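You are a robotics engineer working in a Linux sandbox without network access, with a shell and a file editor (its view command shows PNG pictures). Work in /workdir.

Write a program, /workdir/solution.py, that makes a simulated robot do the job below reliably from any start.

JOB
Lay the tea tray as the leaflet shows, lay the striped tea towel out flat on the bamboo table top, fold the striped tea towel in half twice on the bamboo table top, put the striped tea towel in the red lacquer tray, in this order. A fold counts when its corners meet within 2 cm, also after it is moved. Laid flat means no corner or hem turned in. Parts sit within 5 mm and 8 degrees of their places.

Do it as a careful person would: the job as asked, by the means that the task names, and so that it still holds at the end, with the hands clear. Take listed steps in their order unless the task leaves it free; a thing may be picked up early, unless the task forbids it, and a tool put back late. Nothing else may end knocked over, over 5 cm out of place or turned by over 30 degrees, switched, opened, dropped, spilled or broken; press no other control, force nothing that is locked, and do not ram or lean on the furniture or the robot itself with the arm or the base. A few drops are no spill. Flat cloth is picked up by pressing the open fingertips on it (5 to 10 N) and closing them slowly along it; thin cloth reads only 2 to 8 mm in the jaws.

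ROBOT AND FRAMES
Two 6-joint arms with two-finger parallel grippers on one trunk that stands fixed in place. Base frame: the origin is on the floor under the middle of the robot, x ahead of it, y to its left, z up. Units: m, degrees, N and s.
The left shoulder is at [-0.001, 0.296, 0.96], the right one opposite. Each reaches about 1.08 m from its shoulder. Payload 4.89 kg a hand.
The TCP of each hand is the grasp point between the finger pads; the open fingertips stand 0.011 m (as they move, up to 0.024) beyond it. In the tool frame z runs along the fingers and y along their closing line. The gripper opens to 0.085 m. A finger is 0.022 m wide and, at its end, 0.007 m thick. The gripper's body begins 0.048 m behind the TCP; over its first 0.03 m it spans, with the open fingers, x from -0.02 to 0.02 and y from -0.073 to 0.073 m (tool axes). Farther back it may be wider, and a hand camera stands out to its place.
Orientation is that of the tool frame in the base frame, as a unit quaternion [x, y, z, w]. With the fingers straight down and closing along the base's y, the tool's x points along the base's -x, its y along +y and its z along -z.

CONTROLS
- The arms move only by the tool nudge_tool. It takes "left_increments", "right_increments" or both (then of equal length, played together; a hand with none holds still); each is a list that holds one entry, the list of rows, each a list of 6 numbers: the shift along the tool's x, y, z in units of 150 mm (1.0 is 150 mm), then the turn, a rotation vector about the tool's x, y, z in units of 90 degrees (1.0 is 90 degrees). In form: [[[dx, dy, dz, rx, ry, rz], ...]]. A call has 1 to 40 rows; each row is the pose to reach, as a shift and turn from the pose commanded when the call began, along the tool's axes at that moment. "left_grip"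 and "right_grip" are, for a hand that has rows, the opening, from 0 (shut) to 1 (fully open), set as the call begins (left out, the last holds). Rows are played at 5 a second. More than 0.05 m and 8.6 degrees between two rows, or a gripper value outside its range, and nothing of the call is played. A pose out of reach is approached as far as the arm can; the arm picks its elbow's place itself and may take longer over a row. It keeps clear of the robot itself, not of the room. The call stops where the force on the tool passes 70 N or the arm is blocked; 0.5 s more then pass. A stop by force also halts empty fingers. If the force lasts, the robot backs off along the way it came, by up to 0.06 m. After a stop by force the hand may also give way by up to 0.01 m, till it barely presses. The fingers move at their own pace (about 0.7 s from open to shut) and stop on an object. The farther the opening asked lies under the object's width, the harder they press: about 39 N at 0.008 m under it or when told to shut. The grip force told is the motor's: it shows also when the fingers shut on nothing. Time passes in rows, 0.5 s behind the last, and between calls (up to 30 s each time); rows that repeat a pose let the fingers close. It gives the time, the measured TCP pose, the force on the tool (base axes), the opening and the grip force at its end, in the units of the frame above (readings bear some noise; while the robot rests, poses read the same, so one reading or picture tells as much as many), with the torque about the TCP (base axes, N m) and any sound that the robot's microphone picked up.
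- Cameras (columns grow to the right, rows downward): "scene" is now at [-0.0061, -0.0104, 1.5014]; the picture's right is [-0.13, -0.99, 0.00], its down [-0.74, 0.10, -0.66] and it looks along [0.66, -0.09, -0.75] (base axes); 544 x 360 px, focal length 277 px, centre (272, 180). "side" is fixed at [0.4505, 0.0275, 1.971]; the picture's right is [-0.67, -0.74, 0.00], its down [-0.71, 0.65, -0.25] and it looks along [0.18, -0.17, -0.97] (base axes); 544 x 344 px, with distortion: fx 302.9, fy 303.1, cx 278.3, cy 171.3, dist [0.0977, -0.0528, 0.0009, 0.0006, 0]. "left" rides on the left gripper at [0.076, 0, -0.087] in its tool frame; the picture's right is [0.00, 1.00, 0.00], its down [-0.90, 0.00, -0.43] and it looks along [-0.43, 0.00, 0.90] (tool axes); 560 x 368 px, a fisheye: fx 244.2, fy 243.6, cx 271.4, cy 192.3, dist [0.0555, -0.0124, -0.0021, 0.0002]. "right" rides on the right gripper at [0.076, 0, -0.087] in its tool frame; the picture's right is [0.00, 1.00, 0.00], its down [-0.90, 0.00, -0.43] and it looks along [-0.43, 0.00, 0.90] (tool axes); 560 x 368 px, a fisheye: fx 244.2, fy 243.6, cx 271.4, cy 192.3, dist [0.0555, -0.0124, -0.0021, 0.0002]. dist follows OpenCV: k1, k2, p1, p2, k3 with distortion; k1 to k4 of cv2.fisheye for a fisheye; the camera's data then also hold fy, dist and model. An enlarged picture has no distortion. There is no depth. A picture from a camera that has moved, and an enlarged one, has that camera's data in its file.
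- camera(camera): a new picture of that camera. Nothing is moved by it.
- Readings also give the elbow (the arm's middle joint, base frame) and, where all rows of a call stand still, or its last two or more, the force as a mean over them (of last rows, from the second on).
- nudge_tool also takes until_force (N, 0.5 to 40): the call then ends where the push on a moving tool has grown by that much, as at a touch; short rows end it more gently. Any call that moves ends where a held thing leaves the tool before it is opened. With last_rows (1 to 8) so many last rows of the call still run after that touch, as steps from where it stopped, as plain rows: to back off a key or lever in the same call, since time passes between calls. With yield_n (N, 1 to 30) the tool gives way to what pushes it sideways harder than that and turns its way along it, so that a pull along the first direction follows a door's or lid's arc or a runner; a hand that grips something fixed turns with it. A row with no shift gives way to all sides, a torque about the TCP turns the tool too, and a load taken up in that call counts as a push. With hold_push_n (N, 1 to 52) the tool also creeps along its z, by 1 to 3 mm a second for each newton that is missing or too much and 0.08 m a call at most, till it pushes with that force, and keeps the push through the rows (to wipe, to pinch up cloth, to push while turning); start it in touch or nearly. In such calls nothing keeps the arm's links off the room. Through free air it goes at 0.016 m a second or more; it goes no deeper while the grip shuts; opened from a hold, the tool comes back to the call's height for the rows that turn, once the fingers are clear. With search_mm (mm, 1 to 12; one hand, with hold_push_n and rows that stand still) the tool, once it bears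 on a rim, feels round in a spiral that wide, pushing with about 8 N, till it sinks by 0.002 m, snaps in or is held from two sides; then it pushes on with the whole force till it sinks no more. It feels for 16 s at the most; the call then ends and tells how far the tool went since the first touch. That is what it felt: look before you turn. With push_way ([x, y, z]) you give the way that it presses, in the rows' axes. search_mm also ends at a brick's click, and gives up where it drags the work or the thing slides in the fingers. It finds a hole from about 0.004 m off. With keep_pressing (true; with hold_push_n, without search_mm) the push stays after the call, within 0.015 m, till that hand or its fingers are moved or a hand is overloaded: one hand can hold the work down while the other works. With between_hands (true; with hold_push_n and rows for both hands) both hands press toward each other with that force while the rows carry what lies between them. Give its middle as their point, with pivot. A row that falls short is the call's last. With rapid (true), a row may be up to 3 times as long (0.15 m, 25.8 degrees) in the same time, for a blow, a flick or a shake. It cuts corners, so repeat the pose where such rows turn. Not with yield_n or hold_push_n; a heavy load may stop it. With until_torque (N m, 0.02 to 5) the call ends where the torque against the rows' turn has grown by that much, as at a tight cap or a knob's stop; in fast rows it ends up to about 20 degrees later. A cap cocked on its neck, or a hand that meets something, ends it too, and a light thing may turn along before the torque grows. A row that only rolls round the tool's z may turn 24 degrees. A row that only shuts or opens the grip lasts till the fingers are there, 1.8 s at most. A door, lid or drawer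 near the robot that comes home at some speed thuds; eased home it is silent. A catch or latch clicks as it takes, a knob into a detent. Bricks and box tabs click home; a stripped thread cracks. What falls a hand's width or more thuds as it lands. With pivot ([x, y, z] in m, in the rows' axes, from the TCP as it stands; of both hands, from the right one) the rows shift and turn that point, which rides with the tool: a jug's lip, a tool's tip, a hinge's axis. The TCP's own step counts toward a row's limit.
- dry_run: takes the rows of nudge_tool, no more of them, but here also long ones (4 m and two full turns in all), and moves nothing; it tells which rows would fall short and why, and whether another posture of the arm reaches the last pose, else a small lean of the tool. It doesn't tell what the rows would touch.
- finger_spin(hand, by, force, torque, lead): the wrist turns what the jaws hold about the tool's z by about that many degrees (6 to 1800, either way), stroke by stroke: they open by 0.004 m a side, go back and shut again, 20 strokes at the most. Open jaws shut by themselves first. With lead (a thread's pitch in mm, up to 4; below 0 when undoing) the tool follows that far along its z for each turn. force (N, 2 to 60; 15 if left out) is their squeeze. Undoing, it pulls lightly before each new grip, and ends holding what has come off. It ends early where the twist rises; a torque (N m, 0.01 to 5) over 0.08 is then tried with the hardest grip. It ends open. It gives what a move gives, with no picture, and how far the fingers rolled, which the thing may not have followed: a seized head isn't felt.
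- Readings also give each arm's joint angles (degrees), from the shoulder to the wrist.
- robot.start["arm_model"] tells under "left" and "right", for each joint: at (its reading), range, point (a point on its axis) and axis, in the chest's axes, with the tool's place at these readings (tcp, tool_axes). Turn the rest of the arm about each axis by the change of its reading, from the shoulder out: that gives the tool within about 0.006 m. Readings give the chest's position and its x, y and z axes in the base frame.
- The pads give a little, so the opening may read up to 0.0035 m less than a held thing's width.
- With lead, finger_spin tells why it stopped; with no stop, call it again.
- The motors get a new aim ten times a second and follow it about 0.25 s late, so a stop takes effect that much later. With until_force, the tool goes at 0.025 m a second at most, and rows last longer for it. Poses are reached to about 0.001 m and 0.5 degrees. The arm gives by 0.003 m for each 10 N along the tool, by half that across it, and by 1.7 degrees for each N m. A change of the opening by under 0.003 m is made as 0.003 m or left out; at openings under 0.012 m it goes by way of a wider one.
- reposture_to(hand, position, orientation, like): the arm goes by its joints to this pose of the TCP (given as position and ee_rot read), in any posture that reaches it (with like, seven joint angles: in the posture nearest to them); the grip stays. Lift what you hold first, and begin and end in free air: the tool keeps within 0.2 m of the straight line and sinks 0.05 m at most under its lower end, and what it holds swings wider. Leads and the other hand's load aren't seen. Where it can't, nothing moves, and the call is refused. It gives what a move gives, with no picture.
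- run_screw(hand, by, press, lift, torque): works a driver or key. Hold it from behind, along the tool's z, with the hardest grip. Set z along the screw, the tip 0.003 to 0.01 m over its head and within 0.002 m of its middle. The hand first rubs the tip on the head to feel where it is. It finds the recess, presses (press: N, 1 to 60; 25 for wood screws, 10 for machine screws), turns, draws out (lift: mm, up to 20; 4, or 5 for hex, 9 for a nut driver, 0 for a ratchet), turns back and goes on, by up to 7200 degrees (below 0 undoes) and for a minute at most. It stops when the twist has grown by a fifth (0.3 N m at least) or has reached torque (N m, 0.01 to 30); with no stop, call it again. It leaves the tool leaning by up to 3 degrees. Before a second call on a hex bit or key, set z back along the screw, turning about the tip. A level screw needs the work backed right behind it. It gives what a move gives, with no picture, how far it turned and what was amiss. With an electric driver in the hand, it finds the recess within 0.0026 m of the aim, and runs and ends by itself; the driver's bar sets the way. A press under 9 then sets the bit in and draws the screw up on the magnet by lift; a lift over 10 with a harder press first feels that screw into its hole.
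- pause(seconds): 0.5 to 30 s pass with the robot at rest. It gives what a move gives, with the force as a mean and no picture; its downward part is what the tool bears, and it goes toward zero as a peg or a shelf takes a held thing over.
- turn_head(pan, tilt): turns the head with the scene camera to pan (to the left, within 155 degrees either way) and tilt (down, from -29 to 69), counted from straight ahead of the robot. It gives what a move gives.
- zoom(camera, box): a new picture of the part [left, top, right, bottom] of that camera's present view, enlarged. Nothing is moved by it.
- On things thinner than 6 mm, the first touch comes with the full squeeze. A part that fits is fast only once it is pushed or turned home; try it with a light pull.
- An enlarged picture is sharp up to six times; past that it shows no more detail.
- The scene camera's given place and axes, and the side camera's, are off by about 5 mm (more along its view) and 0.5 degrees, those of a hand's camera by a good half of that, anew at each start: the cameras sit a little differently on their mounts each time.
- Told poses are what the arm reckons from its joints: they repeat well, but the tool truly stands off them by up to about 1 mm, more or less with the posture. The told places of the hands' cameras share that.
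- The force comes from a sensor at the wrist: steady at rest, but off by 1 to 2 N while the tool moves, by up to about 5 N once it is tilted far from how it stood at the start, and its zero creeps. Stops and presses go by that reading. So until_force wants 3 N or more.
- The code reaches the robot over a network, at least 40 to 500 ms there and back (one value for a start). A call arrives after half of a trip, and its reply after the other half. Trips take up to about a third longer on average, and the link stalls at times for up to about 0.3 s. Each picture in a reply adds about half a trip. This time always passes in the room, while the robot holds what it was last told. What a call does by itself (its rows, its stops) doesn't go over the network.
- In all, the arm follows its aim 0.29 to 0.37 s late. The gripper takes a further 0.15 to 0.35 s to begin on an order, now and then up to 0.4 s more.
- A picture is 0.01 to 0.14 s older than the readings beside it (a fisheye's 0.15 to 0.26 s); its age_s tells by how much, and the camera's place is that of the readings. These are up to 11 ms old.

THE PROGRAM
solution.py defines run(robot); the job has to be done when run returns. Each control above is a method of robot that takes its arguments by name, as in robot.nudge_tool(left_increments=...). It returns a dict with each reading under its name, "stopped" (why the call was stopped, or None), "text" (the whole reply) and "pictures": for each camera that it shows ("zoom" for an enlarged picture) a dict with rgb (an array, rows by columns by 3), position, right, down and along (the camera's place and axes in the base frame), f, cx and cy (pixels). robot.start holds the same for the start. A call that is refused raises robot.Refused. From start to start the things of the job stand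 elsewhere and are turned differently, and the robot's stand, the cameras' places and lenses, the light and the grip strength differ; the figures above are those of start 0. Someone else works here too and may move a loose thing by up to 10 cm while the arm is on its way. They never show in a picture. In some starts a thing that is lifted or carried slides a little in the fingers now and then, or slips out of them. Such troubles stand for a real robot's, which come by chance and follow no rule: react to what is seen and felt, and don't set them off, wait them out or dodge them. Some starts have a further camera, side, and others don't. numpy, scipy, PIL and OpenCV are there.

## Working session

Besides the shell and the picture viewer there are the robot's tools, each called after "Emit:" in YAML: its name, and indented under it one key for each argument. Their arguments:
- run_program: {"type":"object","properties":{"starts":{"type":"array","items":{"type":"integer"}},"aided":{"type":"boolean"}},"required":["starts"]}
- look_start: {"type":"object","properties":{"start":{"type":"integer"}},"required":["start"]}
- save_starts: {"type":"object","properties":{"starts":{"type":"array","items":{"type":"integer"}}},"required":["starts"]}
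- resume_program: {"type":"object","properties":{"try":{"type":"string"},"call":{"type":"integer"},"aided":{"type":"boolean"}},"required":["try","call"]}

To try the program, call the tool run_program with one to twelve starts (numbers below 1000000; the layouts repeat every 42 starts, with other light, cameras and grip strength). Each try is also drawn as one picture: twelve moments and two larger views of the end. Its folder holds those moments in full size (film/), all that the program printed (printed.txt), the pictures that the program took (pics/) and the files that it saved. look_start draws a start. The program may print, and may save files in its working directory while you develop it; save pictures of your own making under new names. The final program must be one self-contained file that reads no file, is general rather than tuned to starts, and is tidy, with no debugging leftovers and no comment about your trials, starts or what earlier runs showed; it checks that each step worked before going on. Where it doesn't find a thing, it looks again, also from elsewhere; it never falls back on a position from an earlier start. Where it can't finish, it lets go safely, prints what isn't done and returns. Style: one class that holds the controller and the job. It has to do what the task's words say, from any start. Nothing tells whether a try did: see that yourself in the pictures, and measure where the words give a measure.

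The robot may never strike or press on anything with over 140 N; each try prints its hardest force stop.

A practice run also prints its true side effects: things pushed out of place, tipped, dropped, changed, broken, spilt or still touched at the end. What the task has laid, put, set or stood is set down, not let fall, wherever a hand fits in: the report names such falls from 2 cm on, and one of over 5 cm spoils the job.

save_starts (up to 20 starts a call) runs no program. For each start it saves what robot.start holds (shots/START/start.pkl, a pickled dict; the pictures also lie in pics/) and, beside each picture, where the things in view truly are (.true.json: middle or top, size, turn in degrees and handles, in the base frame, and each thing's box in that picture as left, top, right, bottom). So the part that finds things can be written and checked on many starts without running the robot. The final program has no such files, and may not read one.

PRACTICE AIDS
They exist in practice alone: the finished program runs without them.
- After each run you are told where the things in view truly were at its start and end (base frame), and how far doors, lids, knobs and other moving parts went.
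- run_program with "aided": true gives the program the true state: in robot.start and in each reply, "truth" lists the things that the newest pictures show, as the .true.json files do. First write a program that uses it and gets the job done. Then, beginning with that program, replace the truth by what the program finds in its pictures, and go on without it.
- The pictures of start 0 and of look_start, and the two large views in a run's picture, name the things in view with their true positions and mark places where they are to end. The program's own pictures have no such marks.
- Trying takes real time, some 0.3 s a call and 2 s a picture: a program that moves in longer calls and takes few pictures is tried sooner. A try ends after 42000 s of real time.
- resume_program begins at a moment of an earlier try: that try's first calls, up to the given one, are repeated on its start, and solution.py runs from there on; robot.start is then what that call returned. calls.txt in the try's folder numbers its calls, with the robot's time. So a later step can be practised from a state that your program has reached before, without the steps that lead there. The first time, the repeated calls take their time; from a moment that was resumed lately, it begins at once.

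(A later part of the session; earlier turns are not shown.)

```bash
cd /workdir && cat src/00_head.py src/10_geom.py src/20_vision.py
```

```text
"""Lay the tea tray, then spread the tea towel, fold it twice and put it in the red tray."""
import contextlib

import cv2
import numpy as np
from scipy import ndimage, optimize
from scipy.spatial.transform import Rotation

X, Y, Z = np.eye(3)
HANDS = ("left", "right")
OTHER = {"left": "right", "right": "left"}
SIDE = {"left": 1, "right": -1}
OPEN = 0.085
JOINT_MARGINS = np.array([(3, -3), (3, -3), (18, -5.5), (3, -3), (3, -3), (3, -3)])
TABLE = 0.74
LINK_RADII = np.array([0.07, 0.063, 0.055, 0.05])
WALL_MARGIN = 0.012
# The wrist has to stay ahead of this x or above this z, or it meets the trunk.
TRUNK = (0.25, 0.865)
SHOULDER_ROOM = 0.35
# A colour channel is overexposed above this value.
GLARE = 245

# The tea set. The tray's axes: x along its length toward the cups, y to the left of that.
TRAY_HALF, TRAY_TOP, RECESS_FLOOR = np.array([0.1125, 0.07]), 0.023, 0.018
RECESSES = np.array([(-0.0565, 0.0), (0.0495, -0.026), (0.018, 0.0335), (0.0805, 0.0335)])
RECESS_RADII = (0.0268, 0.0165, 0.0165, 0.0165)
# ring: radius and height of the edge that a part is measured by; grip: width and height of the place
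# where it is held; low: how far down on it the fingers come; play: the room it has in its seat;
# drift: how far it comes to stand off the aim, the way the fingers lean; bottom: as ring, for a cup's inner bottom.
PARTS = {
    "teapot": {"radius": 0.033, "height": 0.055, "ring": (0.0204, 0.055), "grip": (0.066, 0.030),
               "low": 0.013, "play": 0.004, "drift": 0.0016},
    "lid": {"radius": 0.0245, "height": 0.028, "ring": (0.0248, 0.007), "grip": (0.0146, 0.025),
            "low": 0.015, "play": 0.002, "drift": 0},
    "cup": {"radius": 0.025, "height": 0.033, "ring": (0.0252, 0.033), "grip": (0.049, 0.032),
            "low": 0.013, "play": 0.003, "drift": 0, "bottom": (0.0113, 0.0077)},
}
# Spout and handle as chains of balls: distance from the pot's axis, height, radius.
SPOUT = np.array([(32, 24, 6.5), (47, 30, 5.2), (56, 50, 3.5)]) / 1000
HANDLE = np.array([(-30, 41, 3.7), (-46, 44, 3.7), (-54, 39, 3.7), (-55, 28, 3.7),
                   (-50, 21, 3.7), (-33, 18, 3.7)]) / 1000
LID_SEAT = 0.048
# The leaflet's order: each part with its recess and its height over the table.
PLACES = (("teapot", 0, RECESS_FLOOR), ("lid", 0, RECESS_FLOOR + LID_SEAT),
          ("cup", 1, RECESS_FLOOR), ("cup", 2, RECESS_FLOOR), ("cup", 3, RECESS_FLOOR))
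MAP_STEP = 0.0025
TRAVEL = TABLE + 0.15
GRIP_PLAY = 0.015
HOVER = 0.016
LEFT_REST = np.array([0.5, 0.25, 1.05, 0, 0, 0])

# The towel: length and width, and the openings that pinch it up and that start a fold.
TOWEL = np.array([0.355, 0.298])
HALVED, QUARTERED = TOWEL / (2, 1), TOWEL / 2
PINCH, CREASE = 0.042, 0.035
# With the elbow bent more than this, fingertips that shut along the table chatter hard against it.
CRAMPED = 145
# The gap that a curl leaves at each corner; the far ones show less of it.
CURLED = np.array([0.0052, 0.0034, 0.0034, 0.0052])
# The far right corner ends on top of the pile; if it seems to jut out more than this, the towel is turned over.
STANDING = 0.007
# What each layer of cloth adds to the jaws' reading, at the least.
LAYER = 0.0008
# How far an end juts over the table's edge; heading and lean of the fingers that take it; their yaw once it is turned.
JUT, SCOOP, TURNED = 0.025, {"left": (-86, 40), "right": (87, 45)}, {"left": -5, "right": -163}
# The way of a finger under that end: how far inside the corner, how high over the table, how open the jaws are.
SCOOPING = ((-0.008, 0, 1), (-0.008, -0.033, 1), (0.023, -0.033, 1), (0.023, -0.006, 1),
            (0.021, -0.004, 0.7), (0.02, -0.002, 0.42), (0.019, 0.001, 0.2), (0.02, 0.005, 0))
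# The way of an end that is turned over: its share of the towel's length, its height, its share of the roll,
# how far each hand gives way to the other and how much more it leans, since a taut or twisted hem throws a pleat.
PAGE = ((0.06, 0.045, 0.1, 0.002, 12), (0.3, 0.1, 0.4, 0.004, 25), (0.5, 0.115, 0.55, 0.005, 27),
        (0.7, 0.09, 0.7, 0.004, 25), (0.95, 0.025, 0.95, 0.003, 5), (1, 0, 1, 0.001, 0))
# The folded towel, drawn by a corner, swings about a point this far behind the fingers.
TRAILING = 0.125
# How far to the right each hand goes while it lays the towel down alone.
STREAK = {"left": 0.15, "right": 0.29}
VIEW_STEP = 0.0015
# After so many seconds the towel isn't begun anew.
PATIENCE = 3600
RED_TRAY, RED_FLOOR, RED_RIM = np.array([0.245, 0.215]), 0.004, 0.018
# The stages of the way along which cloth is laid out, and the fingers' lean at its end.
LAYING, BRUSH = np.array([0, 0.1, 0.25, 0.45, 0.65, 0.85, 1]), 35


def vec(*parts):
    return np.hstack(parts).astype(float)


def norm(v):
    return np.linalg.norm(v, axis=-1)


def unit(v):
    return np.asarray(v, float) / max(norm(v), 1e-9)


def heading(v):
    return np.degrees(np.arctan2(v[1], v[0]))


def towards(degrees):
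    return np.stack([np.cos(np.radians(degrees)), np.sin(np.radians(degrees))], -1)


def wrap(degrees, period=360.0):
    return (degrees + period / 2) % period - period / 2


def rot(axis, degrees):
    return cv2.Rodrigues(unit(axis) * np.radians(degrees))[0]


def rotvec(R):
    return Rotation.from_matrix(R).as_rotvec()


def pose(position, yaw=0.0, lean=(0.0, 0.0)):
    """A hand's pose: TCP, turn about the vertical, and the level way (degrees) the fingertips swing."""
    return vec(position, yaw, lean)


def above(p, height):
    return p + vec(height * Z, 0, 0, 0)


def axes(p):
    """The tool's axes at a pose."""
    swing = cv2.Rodrigues(np.radians([p[5], -p[4], 0.0]))[0]
    return swing @ rot(Z, p[3]) @ np.diag([-1.0, 1.0, -1.0])


def pose_of(position, R):
    lean = unit(R[:2, 2]) * np.degrees(np.arccos(np.clip(-R[2, 2], -1, 1)))
    turn = axes(pose(position, 0.0, lean)).T @ R
    return pose(position, -heading(turn[:2, 0]), lean)


def arm_chain(model, chest):
    """The moving joints of an arm, in the base frame."""
    keep = [i for i, a in enumerate(model["axis"]) if norm(a) > 0.5]
    return {"keep": keep, "at": np.array(model["at"])[keep], "range": np.array(model["range"])[keep],
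            "point": np.array(model["point"])[keep] + chest, "axis": [unit(model["axis"][i]) for i in keep],
            "tcp": np.array(model["tcp"]) + chest, "axes": np.array(model["tool_axes"]).T}


def forward(arm, joints):
    """TCP, tool axes, joint points and joint axes of an arm."""
    R, t, points, ways = np.eye(3), np.zeros(3), [], []
    for p, a, angle in zip(arm["point"], arm["axis"], np.radians(joints - arm["at"])):
        points.append(R @ p + t)
        ways.append(R @ a)
        turn = cv2.Rodrigues(a * angle)[0]
        t, R = t + R @ (p - turn @ p), R @ turn
    return R @ arm["tcp"] + t, R @ arm["axes"], np.array(points), np.array(ways)


def inverse(arm, p, joints):
    """Joint angles for a pose, well inside their ranges and near the given ones, or None."""
    R, (low, high) = axes(p), (arm["range"] + JOINT_MARGINS).T
    for _ in range(30):
        tcp, now, points, ways = forward(arm, joints)
        error = vec(p[:3] - tcp, 0.3 * cv2.Rodrigues(R @ now.T)[0].ravel())
        if norm(error) < 5e-4:
            return joints
        J = np.vstack([np.cross(ways, tcp - points).T, 0.3 * ways.T])
        step = np.degrees(np.linalg.solve(J.T @ J + 1e-4 * np.eye(6), J.T @ error))
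        joints = np.clip(joints + step * min(1, 30 / np.abs(step).max()), low, high)
    return None


def fingertip(opening):
    """How far the fingertips stand beyond the TCP."""
    return np.sqrt(0.055 ** 2 - (opening / 2 - 0.006) ** 2) - 0.030


def tip_pose(spot, yaw, lean, opening):
    """The pose at which the fingertips have their lowest edge at a spot."""
    p = pose(spot, yaw, lean)
    R = axes(p)
    p[:3] += np.abs(R[2, :2]) @ (0.011, opening / 2 + 0.007) * Z - fingertip(opening) * R[:, 2]
    return p


def laying_track(end, way, length, drag):
    """Fingertip places that lay hanging cloth out behind them, so that its hem trails from the first touch."""
    height = np.array([1.02, 0.95, 0.83, 0.62, 0.36, 0.1, 0]) * length
    return end + np.outer((LAYING - 1) * (length + drag), way) + np.outer(height, Z)


def trailing_track(start, goal, last):
    """Fingertip places that draw the folded towel by its near left corner over a rim, to arrive with a heading;
    and how far the towel has swung round at each of them."""
    way = vec(towards(last), 0)
    knots = [start, start + (0.03, 0.055, 0.01), np.maximum(goal - 0.24 * way, start + (0.03, 0.075, 0.027)),
             goal - 0.07 * way + 0.022 * Z, goal]
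    spots = np.vstack([np.linspace(a, b, 7)[1:] for a, b in zip(knots, knots[1:])])
    axle, swings = start[:2] + TRAILING * towards(-40), []
    for spot in spots[:, :2]:
        axle = spot + TRAILING * unit(axle - spot)
        swings.append(wrap(heading(axle - spot) + 40))
    return spots, swings


def finger_sections(opening):
    """Cross-sections (z, half width, inner y, outer y) of a finger, from its tip back."""
    tip, y = fingertip(opening), opening / 2
    return [(tip, 0.011, y, y + 0.007), (tip - 0.037, 0.0135, y, y + 0.017),
            (tip - 0.05, 0.018, y, y + 0.03), (-0.078, 0.02, 0.035, 0.073)]


def hand_hull(opening):
    """Points on the outside of the gripper and its camera, in the tool's axes."""
    sections = np.array(finger_sections(opening))
    sections = np.vstack([np.linspace(a, b, 4) for a, b in zip(sections, sections[1:])])
    fingers = [(a * x, side * y, z) for z, x, *ys in sections for y in ys for a in (-1, 0, 1) for side in (-1, 1)]
    body = [(*0.04 * towards(a), z) for a in range(0, 360, 45) for z in (-0.08, -0.12)]
    camera = [(0.076 + x, y, -0.095 + z) for x in (-0.02, 0.03) for y in (-0.025, 0, 0.025) for z in (-0.025, 0.02)]
    return np.array(fingers + body + camera)


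def arm_balls(arm, joints):
    """The forearm and the wrist as balls: rows of x, y, z and radius."""
    tcp, R, points, _ = forward(arm, joints)
    chain = [*points[2:5], tcp - 0.242 * R[:, 2], tcp - 0.12 * R[:, 2]]
    balls = np.vstack([np.linspace(a + 0.02 * unit(a - b), b, 10) for a, b in zip(chain, chain[1:])])
    return np.c_[balls, np.full(len(balls), 0.05)]


def project(pic, points):
    """Pixels at which a picture shows points of the base frame."""
    d = np.asarray(points, float) - pic["position"]
    x, y, z = d @ pic["right"], d @ pic["down"], d @ pic["along"]
    if pic.get("model") == "fisheye":
        r = np.maximum(np.hypot(x, y), 1e-9)
        t = np.minimum(np.arctan2(r, z), 1.5)
        scale = t * (1 + sum(k * t ** (2 * i + 2) for i, k in enumerate(pic["dist"]))) / r
    else:
        scale = 1 / np.maximum(z, 1e-3)
    return np.stack([pic["cx"] + pic["f"] * x * scale,
                     pic["cy"] + pic.get("fy", pic["f"]) * y * scale], -1) - 0.5


def finger_blocks(opening):
    """The fingers and the palm as convex blocks of points, in the tool's axes."""
    sections = finger_sections(opening)
    blocks = [[(a * (x + 0.001), side * y, z + 0.002) for z, x, y0, y1 in pair
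               for a in (-1, 1) for y in (y0 - 0.003, y1 + 0.004)]
              for side in (-1, 1) for pair in zip(sections, sections[1:])]
    blocks.append([(x, y, z) for x in (-0.032, 0.034) for y in (-0.04, 0.04) for z in (-0.056, -0.08)])
    return np.array(blocks)


def unhidden(pic, blocks):
    """Mask of the pixels that show the room and not one of the convex blocks."""
    mask = np.ones(pic["rgb"].shape[:2], np.uint8)
    if pic.get("model") == "fisheye":
        mask = cv2.circle(mask * 0, (int(pic["cx"]), int(pic["cy"])), int(1.08 * pic["f"]), 1, -1)
    for block in blocks:
        pixels = np.clip(project(pic, block), -1e4, 1e4)
        cv2.fillConvexPoly(mask, cv2.convexHull(pixels.astype(np.int32)), 0)
    return mask


def wood_colour(rgb, mask):
    """The bamboo's colour in a picture: the reference for all other colours in it."""
    c = rgb[::3, ::3][mask[::3, ::3] > 0].astype(np.float32) + 1
    r, g, b = c.T
    wood = (r > 70) & (g / r > 0.6) & ((g / r < 0.95) | (r > GLARE)) & (b / g < 0.8)
    clear = wood & (r < GLARE)
    if clear.sum() < 50:
        return np.median(c[wood] if wood.any() else c, axis=0)
    return np.median(c[clear] / b[clear, None], axis=0) * np.median(b[wood])


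def toned(rgb, mask):
    """A picture's colours as multiples of the bamboo's. Overexposed bamboo gets its own colour back."""
    tone = (rgb.astype(np.float32) + 1) / wood_colour(rgb, mask)
    green, blue = hues(tone)
    glaring = (rgb[..., 0] > GLARE) & (green > -0.03) & (blue < np.interp(rgb[..., 1], (GLARE - 5, GLARE + 7), (0.15, 0.29)))
    tone[glaring] = tone[glaring, 2:]
    return tone


def sample(pic, points):
    """Colours (as multiples of the bamboo's) at a 2-D array of points, and which of them are in view."""
    uv = np.clip(project(pic, points), -1e4, 1e4).astype(np.float32)
    seen = cv2.remap(pic["mask"], uv, None, cv2.INTER_NEAREST) > 0
    return cv2.remap(pic["tone"], uv, None, cv2.INTER_LINEAR, borderMode=cv2.BORDER_REPLICATE), seen


def grid(centre, half, step, z):
    """A level grid of points; its first index runs along x, its second along y."""
    hx, hy = (np.round(np.broadcast_to(half, 2) / step)).astype(int)
    x, y = np.mgrid[-hx:hx + 1, -hy:hy + 1] * step
    return np.stack([x + centre[0], y + centre[1], np.full(x.shape, z)], -1)


def remounted(pic, mount):
    """The picture with its camera shifted (m) and turned (rad) in the camera's own axes."""
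    C = np.stack([pic["right"], pic["down"], pic["along"]], 1)
    right, below, along = (C @ cv2.Rodrigues(mount[3:])[0]).T
    return {**pic, "position": pic["position"] + C @ mount[:3], "right": right, "down": below, "along": along}


def hues(tone):
    """How much greener than red, and how much bluer than green, a colour is than the bamboo."""
    light = np.log(tone + 0.02)
    return light[..., 1] - light[..., 0], light[..., 2] - light[..., 1]


def clay_share(tone):
    green, blue = hues(tone)
    return np.clip((0.5 * blue - green) / 0.22, 0, 1)


def materials(tone):
    green, blue = hues(tone)
    return {"wood": (np.abs(green) < 0.09) & (blue + green < 0.22) & (blue < 0.16),
            "pale": (green > 0.09) & (green < 0.3) & (blue + green > 0.26),
            "teal": (green > 0.31) & (blue > 0.2),
            "clay": (0.5 * blue - green > 0.12) & (green < -0.04),
            "red": green < -0.2}


def disc(radius):
    n = int(np.ceil(radius))
    return (np.hypot(*np.mgrid[-n:n + 1, -n:n + 1]) <= radius).astype(np.uint8)


def grown(mask, radius):
    change = cv2.dilate if radius > 0 else cv2.erode
    return change(mask.astype(np.uint8), disc(abs(radius))) > 0


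def largest(mask, weight=None):
    """The connected part of a mask with the most pixels, or the most weight."""
    labels, count = ndimage.label(mask)
    sums = np.bincount(labels[mask if weight is None else mask & weight], minlength=count + 1)
    return (labels == sums.argmax()) & mask


def round_spots(mask, points, radius, least, allowed=True):
    """Middles of the round patches of that radius in a mask, the clearest first."""
    step = points[1, 0, 0] - points[0, 0, 0]
    kernels = [disc(r / step).astype(np.float32) for r in (0.9 * radius, radius + 0.004, radius + 0.011)]
    inner, near, far = (cv2.filter2D(mask.astype(np.float32), -1, k) for k in kernels)
    score = (inner / kernels[0].sum() - 0.8 * (far - near) / (kernels[2].sum() - kernels[1].sum())) * allowed
    spots = []
    while score.max() > least:
        spots.append(points.reshape(-1, 3)[score.argmax()])
        score[norm(points - spots[-1]) < 1.7 * radius] = 0
    return spots


def fit_ring(pic, guess, radius, shade, reach=0.012):
    """Finds a level ring across which shade(colour) rises outward: its middle and its radius, or None."""
    step = 0.0005
    points = grid(guess, radius + reach + 0.003, step, guess[2])
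    tone, seen = sample(pic, points)
    slopes = np.array(np.gradient(cv2.GaussianBlur(shade(tone), (0, 0), 1.2))) * seen
    slopes /= np.hypot(*slopes) + np.percentile(np.hypot(*slopes), 90) + 1e-6
    n = int(radius / step) + 5
    way = np.mgrid[-n:n + 1, -n:n + 1] * step / radius
    band = np.exp(-((np.hypot(*way) - 1) * radius / 0.0008) ** 2)
    votes = sum(cv2.filter2D(s, -1, w * band) for s, w in zip(slopes, way))
    centre = points.reshape(-1, 3)[np.argmax(np.where(norm(points - guess) < reach, votes, -np.inf))]

    rays, radii = towards(np.arange(0, 360, 3)), radius + np.arange(-0.003, 0.003, 0.0001)
    tone, seen = sample(pic, centre + radii[:, None] * np.c_[rays, np.zeros(len(rays))][:, None])
    rise = ndimage.gaussian_filter(shade(tone), (0.7, 3), order=(0, 1), mode=("wrap", "nearest"))
    usable = seen.all(1) & (rise.max(1) > 0.25 * np.percentile(rise.max(1), 80))
    if usable.mean() < 0.35:
        return None
    A, found = np.c_[rays, np.ones(len(rays))][usable], radii[rise.argmax(1)][usable]
    fit = vec(0, 0, np.median(found))
    for width in (0.001, 0.0006, 0.0004, 0.0003, 0.0003):
        weight = 1 / (1 + ((found - A @ fit) / width) ** 2)
        fit = np.linalg.lstsq(A * weight[:, None], found * weight, rcond=None)[0]
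    if np.sum(np.abs(found - A @ fit) < 0.0005) < max(0.3 * len(rays), 0.55 * seen.all(1).sum()):
        return None
    return centre + vec(fit[:2], 0), fit[2]
```

```bash
cd /workdir && cat src/25_teavision.py src/40_ctrl.py
```

```text
def find_table(pic):
    """The x of the table's front edge and the y of its right edge, which stands at the wall."""
    points = grid((0.65, -0.25), (0.45, 0.65), 0.002, TABLE)
    tone, seen = sample(pic, points)
    made = materials(tone)
    top = largest(grown(grown(grown(made["wood"] & seen, 1), -10), 9))
    edges = []
    for axis in (0, 1):
        border = top & (np.cumsum(top, axis) == 1) & np.roll(seen & ~made["wood"] & ~grown(made["red"], 2), 6, axis)
        votes = ndimage.gaussian_filter1d(border.sum(1 - axis).astype(float), 1.5)
        edges.append(points[0, 0, axis] + (votes.argmax() - 0.5) * 0.002 if votes.max() > 12 else None)
    return edges


def on_tray(tray, local, height):
    """Base-frame places of points given in the axes of the tea tray (x, y, heading)."""
    flat = tray[:2] + np.atleast_2d(local) @ rot(Z, tray[2])[:2, :2].T
    return np.c_[flat, np.full(len(flat), TABLE + height)]


def place_of(tray, slot):
    _, recess, height = PLACES[slot]
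    return on_tray(tray, RECESSES[recess], height)[0]


def raised(pic, foot, height):
    """Where a part stands that is seen at a foot on the table, if in truth it stands that much higher."""
    eye = pic["position"]
    return vec(foot[:2] + (eye - foot)[:2] * height / (eye[2] - TABLE - 0.03), TABLE + height)


def find_tea_tray(pic, parts=(), was=None):
    """The tea tray's rough place (x, y, heading), by the pattern of its recesses and of the parts in them."""
    points = grid((0.7, -0.25), (0.35, 0.55), 0.002, TABLE + TRAY_TOP)
    tone, seen = sample(pic, points)
    dark = seen & (tone[..., 0] < 0.72 * cv2.morphologyEx(tone[..., 0], cv2.MORPH_CLOSE, disc(17)))
    large, small = (np.reshape(round_spots(dark, points, RECESS_RADII[cups], 0.6) + [
        raised(pic, foot, RECESS_FLOOR) for kind, foot in parts if (kind == "cup") == cups], (-1, 3))[:, :2]
        for cups in (0, 1))
    best = (0.03, None)
    for angle in range(-180, 180) if was is None else was[2] + np.arange(-50, 51):
        middles = [s - p for s, p in zip((large, small, small, small), RECESSES @ rot(Z, angle)[:2, :2].T)]
        for middle in np.vstack(middles[:2]):
            hits = np.array([m[norm(m - middle).argmin()] for m in middles if len(m)])
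            hits = hits[norm(hits - middle) < 0.011]
            if len(hits) == 4 or len(hits) == 3 and was is not None and norm(middle - was[:2]) < 0.12:
                cost = norm(hits - hits.mean(0)).sum() + 0.02 * (4 - len(hits))
                best = min(best, (cost, vec(hits.mean(0), angle)), key=lambda b: b[0])
    return best[1]


def fit_tray(tray, marks):
    """The tray's place that best fits some measured middles, given by the numbers of their recesses."""
    def misses(v):
        return np.ravel([(on_tray(v, RECESSES[i], 0)[0] - mark)[:2] for i, mark in marks.items()])

    return optimize.least_squares(misses, tray, x_scale=(0.001, 0.001, 1)).x


def tray_shift(tray, other):
    return norm(on_tray(tray, RECESSES, 0) - on_tray(other, RECESSES, 0)).max()


def find_recesses(pic, tray, reach=0.012):
    """The middles of those recesses that lie open in a picture, by their numbers."""
    rings = [fit_ring(pic, p, r, lambda tone: np.log(tone[..., 0] + 0.3), reach)
             for p, r in zip(on_tray(tray, RECESSES, TRAY_TOP), RECESS_RADII)]
    return {i: ring[0] for i, ring in enumerate(rings) if ring and abs(ring[1] - RECESS_RADII[i]) < 0.0015}


def fit_mount(pics, tray):
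    """How a hand's camera sits on its mount, and the tray's place, from several views of the recesses."""
    views = [(pic, i, project(pic, p)) for pic in pics for i, p in find_recesses(pic, tray).items()]
    if len(views) < 3 * len(pics):
        return None

    def misses(v):
        places = on_tray(tray + v[6:], RECESSES, TRAY_TOP)
        angles = [(project(remounted(pic, v[:6]), places[i]) - pixel) / pic["f"] for pic, i, pixel in views]
        return vec(np.ravel(angles) / 0.001, v[:3] / 0.004, v[3:6] / 0.005)

    fit = optimize.least_squares(misses, np.zeros(9), loss="soft_l1", x_scale=vec(np.full(8, 0.003), 1))
    return (fit.x[:6], tray + fit.x[6:]) if np.abs(fit.fun).max() < 8 else None


def find_parts(pic, area):
    """Rough places of the tea things within an area (front, back, right, left): (kind, foot)."""
    def view(height):
        points = grid((np.mean(area[:2]), np.mean(area[2:])), np.diff(area)[::2] / 2 + 0.05, 0.002, TABLE + height)
        tone, seen = sample(pic, points)
        x, y = points[..., 0], points[..., 1]
        inside = (x > area[0] + 0.005) & (x < area[1]) & (y > area[2] + 0.012) & (y < area[3])
        return points, {k: m & seen for k, m in materials(tone).items()}, inside & grown(seen, -8)

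    points, made, inside = view(0.033)
    cups = round_spots(made["pale"] & ~grown(made["teal"], 1), points, 0.025, 0.55, inside)
    lacquer = grown(grown(made["red"], -20), 32)
    pots = round_spots(made["clay"] & ~lacquer, points, 0.034, 0.62, inside)
    points, made, inside = view(0.011)
    lids = round_spots(made["clay"] & ~lacquer, points, 0.0245, 0.55, inside)
    depth = [np.percentile(sample(pic, grid(p, 0.016, 0.002, TABLE + 0.055))[0][..., 0], 30) for p in pots]
    pots = [pots[i] for i in np.argsort(depth)[:1]]
    lids = [p for p in lids if all(norm(p[:2] - q[:2]) > 0.045 for q in pots)]
    return [(kind, vec(p[:2], TABLE)) for kind, spots in (("teapot", pots), ("lid", lids), ("cup", cups)) for p in spots]


def circle_votes(pic, middle, radius, width, faint):
    """Points round a middle, and how clearly a level circle shows round each, be it lighter or darker inside.
    So many percent of the picture's edges count as faint."""
    step = 0.0004
    points = grid(middle, 0.026, step, middle[2])
    tone, seen = sample(pic, points)
    gx, gy = np.gradient(cv2.GaussianBlur(np.log(tone.sum(-1)), (0, 0), 1.0))
    edges = ((gx + 1j * gy) * grown(seen, -2)) ** 2
    edges /= np.abs(edges) + np.percentile(np.abs(edges), faint) + 1e-12
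    x, y = np.mgrid[-30:31, -30:31] * step
    band = np.abs(np.hypot(x, y) - radius) < width
    kernel = band * np.exp(2j * np.arctan2(y, x)) / band.sum()
    return points, cv2.filter2D(edges.real, -1, kernel.real) + cv2.filter2D(edges.imag, -1, kernel.imag)


def find_knob(pic, foot, reach):
    """The exact place of the lid's foot, by the round edges of its knob, or None."""
    top = foot + 0.0265 * Z
    points, votes = circle_votes(pic, top, 0.0062, 0.0017, 85)
    votes *= norm(points - top) < reach
    return vec(points.reshape(-1, 3)[votes.argmax(), :2], foot[2]) if votes.max() > 0.28 else None


def cup_leans(pic, foot):
    """Tells whether the bottom inside a cup lies off the middle of its rim."""
    radius, height = PARTS["cup"]["bottom"]
    points, votes = circle_votes(pic, foot + height * Z, radius, 0.0005, 50)
    off = norm(points[..., :2] - foot[:2])
    return votes[off < 0.0015].max() <= 0.6 * votes[off < 0.008].max()


def measure_part(pic, kind, foot, reach):
    """The exact place of the foot of a part that stands within reach of the given one, or None."""
    if kind == "lid" and foot[2] > TABLE + LID_SEAT:
        return find_knob(pic, foot, reach)
    radius, height = PARTS[kind]["ring"]
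    shade = {"teapot": lambda tone: np.log(tone[..., 0] + 0.1), "lid": lambda tone: -clay_share(tone),
             "cup": lambda tone: -np.log(tone[..., 2] + 0.1) - hues(tone)[0]}[kind]
    ring = fit_ring(pic, foot + height * Z, radius, shade, reach)
    return ring[0] - height * Z if ring and abs(ring[1] - radius) < 0.0025 else None


def teapot_limbs(foot, spout):
    """Spout and handle as balls (middle, radius), for a spout that points to that heading."""
    balls = np.vstack([np.linspace(a, b, 6) for limb in (SPOUT, HANDLE) for a, b in zip(limb, limb[1:])])
    return [(foot + vec(towards(spout) * out, up), radius) for out, up, radius in balls]


def find_spout(pics, foot):
    """The heading of the teapot's spout, and by how much (mm2) it fits better than the opposite one."""
    step, headings = 0.0007, np.arange(-180, 180, 1.5)
    points = grid(foot, 0.095, step, foot[2] + 0.03)
    body = [(foot + h * Z, np.interp(h, (0.006, 0.017, 0.038, 0.052), (0.023, 0.034, 0.034, 0.024)))
            for h in np.arange(0, 0.056, 0.003)]

    def outline(eye, balls):
        mask = np.zeros(points.shape[:2], np.uint8)
        for middle, radius in balls:
            scale = (eye[2] - points[0, 0, 2]) / (eye[2] - middle[2])
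            i, j, _ = (eye + (middle - eye) * scale - points[0, 0]) / step * 16
            cv2.circle(mask, (int(j), int(i)), int(radius * scale / step * 16), 1, -1, shift=4)
        return mask > 0

    scores = np.zeros(len(headings))
    for pic in pics:
        tone, seen = sample(pic, points)
        gain = (2 * clay_share(tone) - 0.8) * (seen & ~outline(pic["position"], body))
        scores += [gain[outline(pic["position"], teapot_limbs(foot, a))].sum() for a in headings]
    scores = ndimage.gaussian_filter1d(scores, 1, mode="wrap") * (1000 * step) ** 2
    best = headings[scores.argmax()]
    return best, scores.max() - scores[np.abs(wrap(headings - best)) > 90].max()


def find_leaflet(pic, behind):
    """The x at which the leaflet begins, seen in a picture that shows the table beyond x = behind."""
    points = grid((behind + 0.1, pic["position"][1]), (0.1, 0.4), 0.002, TABLE)
    tone, seen = sample(pic, points)
    made = materials(tone)
    paper = grown(grown(made["pale"] & seen & ~grown(made["teal"], 8), -2), 2)
    paper &= np.maximum.accumulate(made["wood"] & seen, axis=0)
    return points[paper.sum(1) > 8, 0, 0].min(initial=behind + 0.08)


def map_points():
    return grid((0.7, -0.15), (0.5, 0.7), MAP_STEP, TABLE)


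def map_height(heights, points):
    """What a height map holds at some points."""
    cells = np.round((points[..., :2] - (0.2, -0.85)) / MAP_STEP).astype(int)
    return heights[tuple(np.moveaxis(np.clip(cells, 0, np.array(heights.shape) - 1), -1, 0))]


def widened(heights, by):
    return cv2.dilate(heights, disc(by / MAP_STEP))


def hold_pose(kind, foot, yaw, tilt, higher=0.0):
    """The pose of a hand that holds a part, tilted about the line between its pads.
    Fingertips that can't come down far beyond the grip reach that much farther ahead."""
    width, height = PARTS[kind]["grip"]
    p = pose(foot + height * Z, yaw, towards(yaw) * tilt)
    across, upright = np.abs(towards(90 - tilt))
    beyond = (height - PARTS[kind]["low"] - higher - 0.011 * across) / upright
    return p + pose(axes(p)[:, 2] * (beyond - fingertip(width)) + vec(unit(p[4:]), 0) * max(0.0085 - beyond, 0))


class TeaJob:
    """The controller and the job. A step that can't be done raises RuntimeError."""

    def __init__(self, robot):
        self.robot = robot
        self.first = self.now = robot.start
        chest = np.array(robot.start["chest position"])
        self.arm = {h: arm_chain(robot.start["arm_model"][h], chest) for h in HANDS}
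        self.mount = {h: np.zeros(6) for h in HANDS}
        self.wall = None
        self.front = None
        self.back = None
        self.tray = None
        self.seated = {}
        self.red_tray = None
        self.lane = None

    # ---------------------------------------------------------------- moving

    def call(self, name, **arguments):
        reply = getattr(self.robot, name)(**arguments)
        if "left_position" in reply:
            self.now = reply
        return reply

    def frame(self, hand):
        return np.array(self.now[hand + "_position"]), Rotation.from_quat(self.now[hand + "_ee_rot"]).as_matrix()

    def at(self, hand):
        return pose_of(*self.frame(hand))

    def tip(self, hand):
        tcp, R = self.frame(hand)
        return tcp + fingertip(self.opening(hand)) * R[:, 2]

    def opening(self, hand):
        return self.now[hand + "_gripper_width"]

    def joints(self, hand):
        return np.array(self.now[hand + "_joint angles"])[self.arm[hand]["keep"]]

    def posture(self, hand, p):
        """The joint angles at a pose; None if it is out of reach."""
        arm = self.arm[hand]
        seed = arm["at"].copy()
        seed[-1] += np.sign(arm["axis"][-1][2]) * (p[3] - pose_of(arm["tcp"], arm["axes"])[3])
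        return inverse(arm, p, seed)

    def gap_between(self, poses):
        """How far the two arms stay from each other at their poses."""
        a, b = (np.vstack([arm_balls(self.arm[h], self.posture(h, p)),
                           np.pad(p[:3] + hand_hull(PINCH) @ axes(p).T, ((0, 0), (0, 1)))]) for h, p in poses.items())
        return (norm(a[:, None, :3] - b[:, :3]) - a[:, 3:] - b[:, 3]).min()

    def wall_room(self, hand, p, opening=OPEN):
        """How far arm and hand stay from the wall at a pose; None if it is out of reach."""
        arm, joints = self.arm[hand], self.posture(hand, p)
        if joints is None:
            return None
        if self.wall is None:
            return np.inf
        points = forward(arm, joints)[2]
        if (points[4, ::2] < TRUNK).all() or norm(points[4] - self.arm[OTHER[hand]]["point"][0]) < SHOULDER_ROOM:
            return None
        return min((points[2:, 1] - LINK_RADII).min(), (p[:3] + hand_hull(opening) @ axes(p).T)[:, 1].min()) - self.wall

    def possible(self, hand, p, opening=OPEN, margin=WALL_MARGIN):
        room = self.wall_room(hand, p, opening)
        return room is not None and room >= margin

    def leaned(self, hand, spot, yaw=0.0, lean=(0.0, 0.0), opening=OPEN):
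        """A pose with the fingertips at a spot, leaning as little more as reach and wall require."""
        outward = unit(spot[:2] - self.arm[hand]["point"][0][:2])
        more = [d * way for d in range(5, 61, 5) for way in (outward, -Y[:2], unit(outward - Y[:2]), -outward)]
        for extra in [np.zeros(2)] + more:
            p = tip_pose(spot, yaw, lean + extra, opening)
            if self.possible(hand, p, opening):
                return p
        raise RuntimeError(f"the {hand} hand can't reach {np.round(spot, 2)}")

    def move(self, paths, speed=0.22, turn=38.0, grip=None, hold=0, **options):
        """Leads one or both hands through lists of poses; tells why they were stopped, or None."""
        knots = {h: np.vstack([self.at(h), path]) for h, path in paths.items()}
        seconds = 1e-3
        for k in knots.values():
            d = np.diff(k, axis=0)
            swing = np.hypot(d[:, 3], norm(d[:, 4:])) + 0.3 * np.minimum(np.abs(d[:, 3]), norm(d[:, 4:]))
            seconds = np.maximum(seconds, np.maximum(norm(d[:, :3]) / speed, swing / turn))
        times = vec(0, np.cumsum(seconds))
        count = int(np.ceil(times[-1] * 5))
        steps = np.ones(1) if times[-1] < 0.1 else vec(0.5, np.ones(count - 1), 0.5)
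        moments = np.cumsum(vec(steps, np.zeros(hold))) / steps.sum() * times[-1]
        rows = {h: np.stack([np.interp(moments, times, c) for c in k.T], 1) for h, k in knots.items()}
        return self.play(rows, grip, **options)

    def play(self, rows, grip=None, **options):
        for hand, poses in rows.items():
            limit = min(0.002, (self.wall_room(hand, self.at(hand), self.opening(hand)) or 0) - 0.002)
            rooms = [self.wall_room(hand, p, self.opening(hand)) for p in poses[::-3]]
            if any(room is not None and room < limit for room in rooms):
                raise RuntimeError(f"the {hand} arm's way leads into the wall")
        count = len(next(iter(rows.values())))
        for part in np.array_split(np.arange(count), int(np.ceil(count / 40))):
            arguments = dict(options)
            for hand, poses in rows.items():
                tcp, R = self.frame(hand)
                arguments[hand + "_increments"] = [[
                    vec((p[:3] - tcp) @ R / 0.15, rotvec(R.T @ axes(p)) / (np.pi / 2)).tolist() for p in poses[part]]]
                if grip is not None:
                    arguments[hand + "_grip"] = float(np.clip(grip / OPEN, 0, 1))
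            stopped = self.call("nudge_tool", **arguments)["stopped"]
            if stopped:
                return stopped
            if not options and any(norm((self.at(h) - poses[part[-1]])[:3]) > 0.025 for h, poses in rows.items()):
                return "out of reach"
        return None

    def go(self, hand, *path, **how):
        return self.move({hand: path}, **how)

    def shifted(self, hand, by):
        return self.at(hand) + vec(by, 0, 0, 0)

    def set_grip(self, hands, opening, **how):
        return self.move({h: [self.at(h)] for h in hands}, grip=opening, **how)

    # ---------------------------------------------------------------- looking

    def look(self, hand, at=None, radius=None):
        """A picture from a hand's camera; with a point and a radius, an enlarged one of that spot."""
        tcp, R = self.frame(hand)
        if at is None:
            pic = self.call("camera", camera=hand)["pictures"][hand]
        else:
            pic = self.call("zoom", camera=hand, box=self.zoom_box(hand, at, radius))["pictures"]["zoom"]
        pic = remounted(pic, self.mount[hand])
        ahead = [b for b in self.arm_blocks(OTHER[hand]) if ((b - pic["position"]) @ pic["along"]).min() > 0.02]
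        pic["mask"] = unhidden(pic, [*(tcp + finger_blocks(self.opening(hand)) @ R.T), *ahead])
        pic["tone"] = toned(pic["rgb"], pic["mask"])
        return pic

    def arm_blocks(self, hand):
        tcp, R = self.frame(hand)
        hull = hand_hull(self.opening(hand))
        ball = [vec(np.cos(up) * towards(a), np.sin(up)) for a in range(0, 360, 45) for up in (-1, 0, 1)]
        return [*(tcp + finger_blocks(self.opening(hand)) @ R.T), tcp + hull[hull[:, 2] < -0.069] @ R.T,
                *(b[:3] + 1.1 * b[3] * np.array(ball) for b in arm_balls(self.arm[hand], self.joints(hand)))]

    def zoom_box(self, hand, at, radius):
        first, (tcp, R) = self.first, self.frame(hand)
        wide = first["pictures"][hand]
        spot = first[hand + "_position"] + Rotation.from_quat(first[hand + "_ee_rot"]).apply((at - tcp) @ R)
        size = np.array(wide["rgb"].shape[1::-1])
        half = np.clip(wide["f"] * np.arctan(radius / norm(spot - wide["position"])), 35, size[1] / 2)
        middle = np.clip(project(wide, spot), half, size - half)
        return [int(v) for v in vec(middle - half, middle + half)]
```

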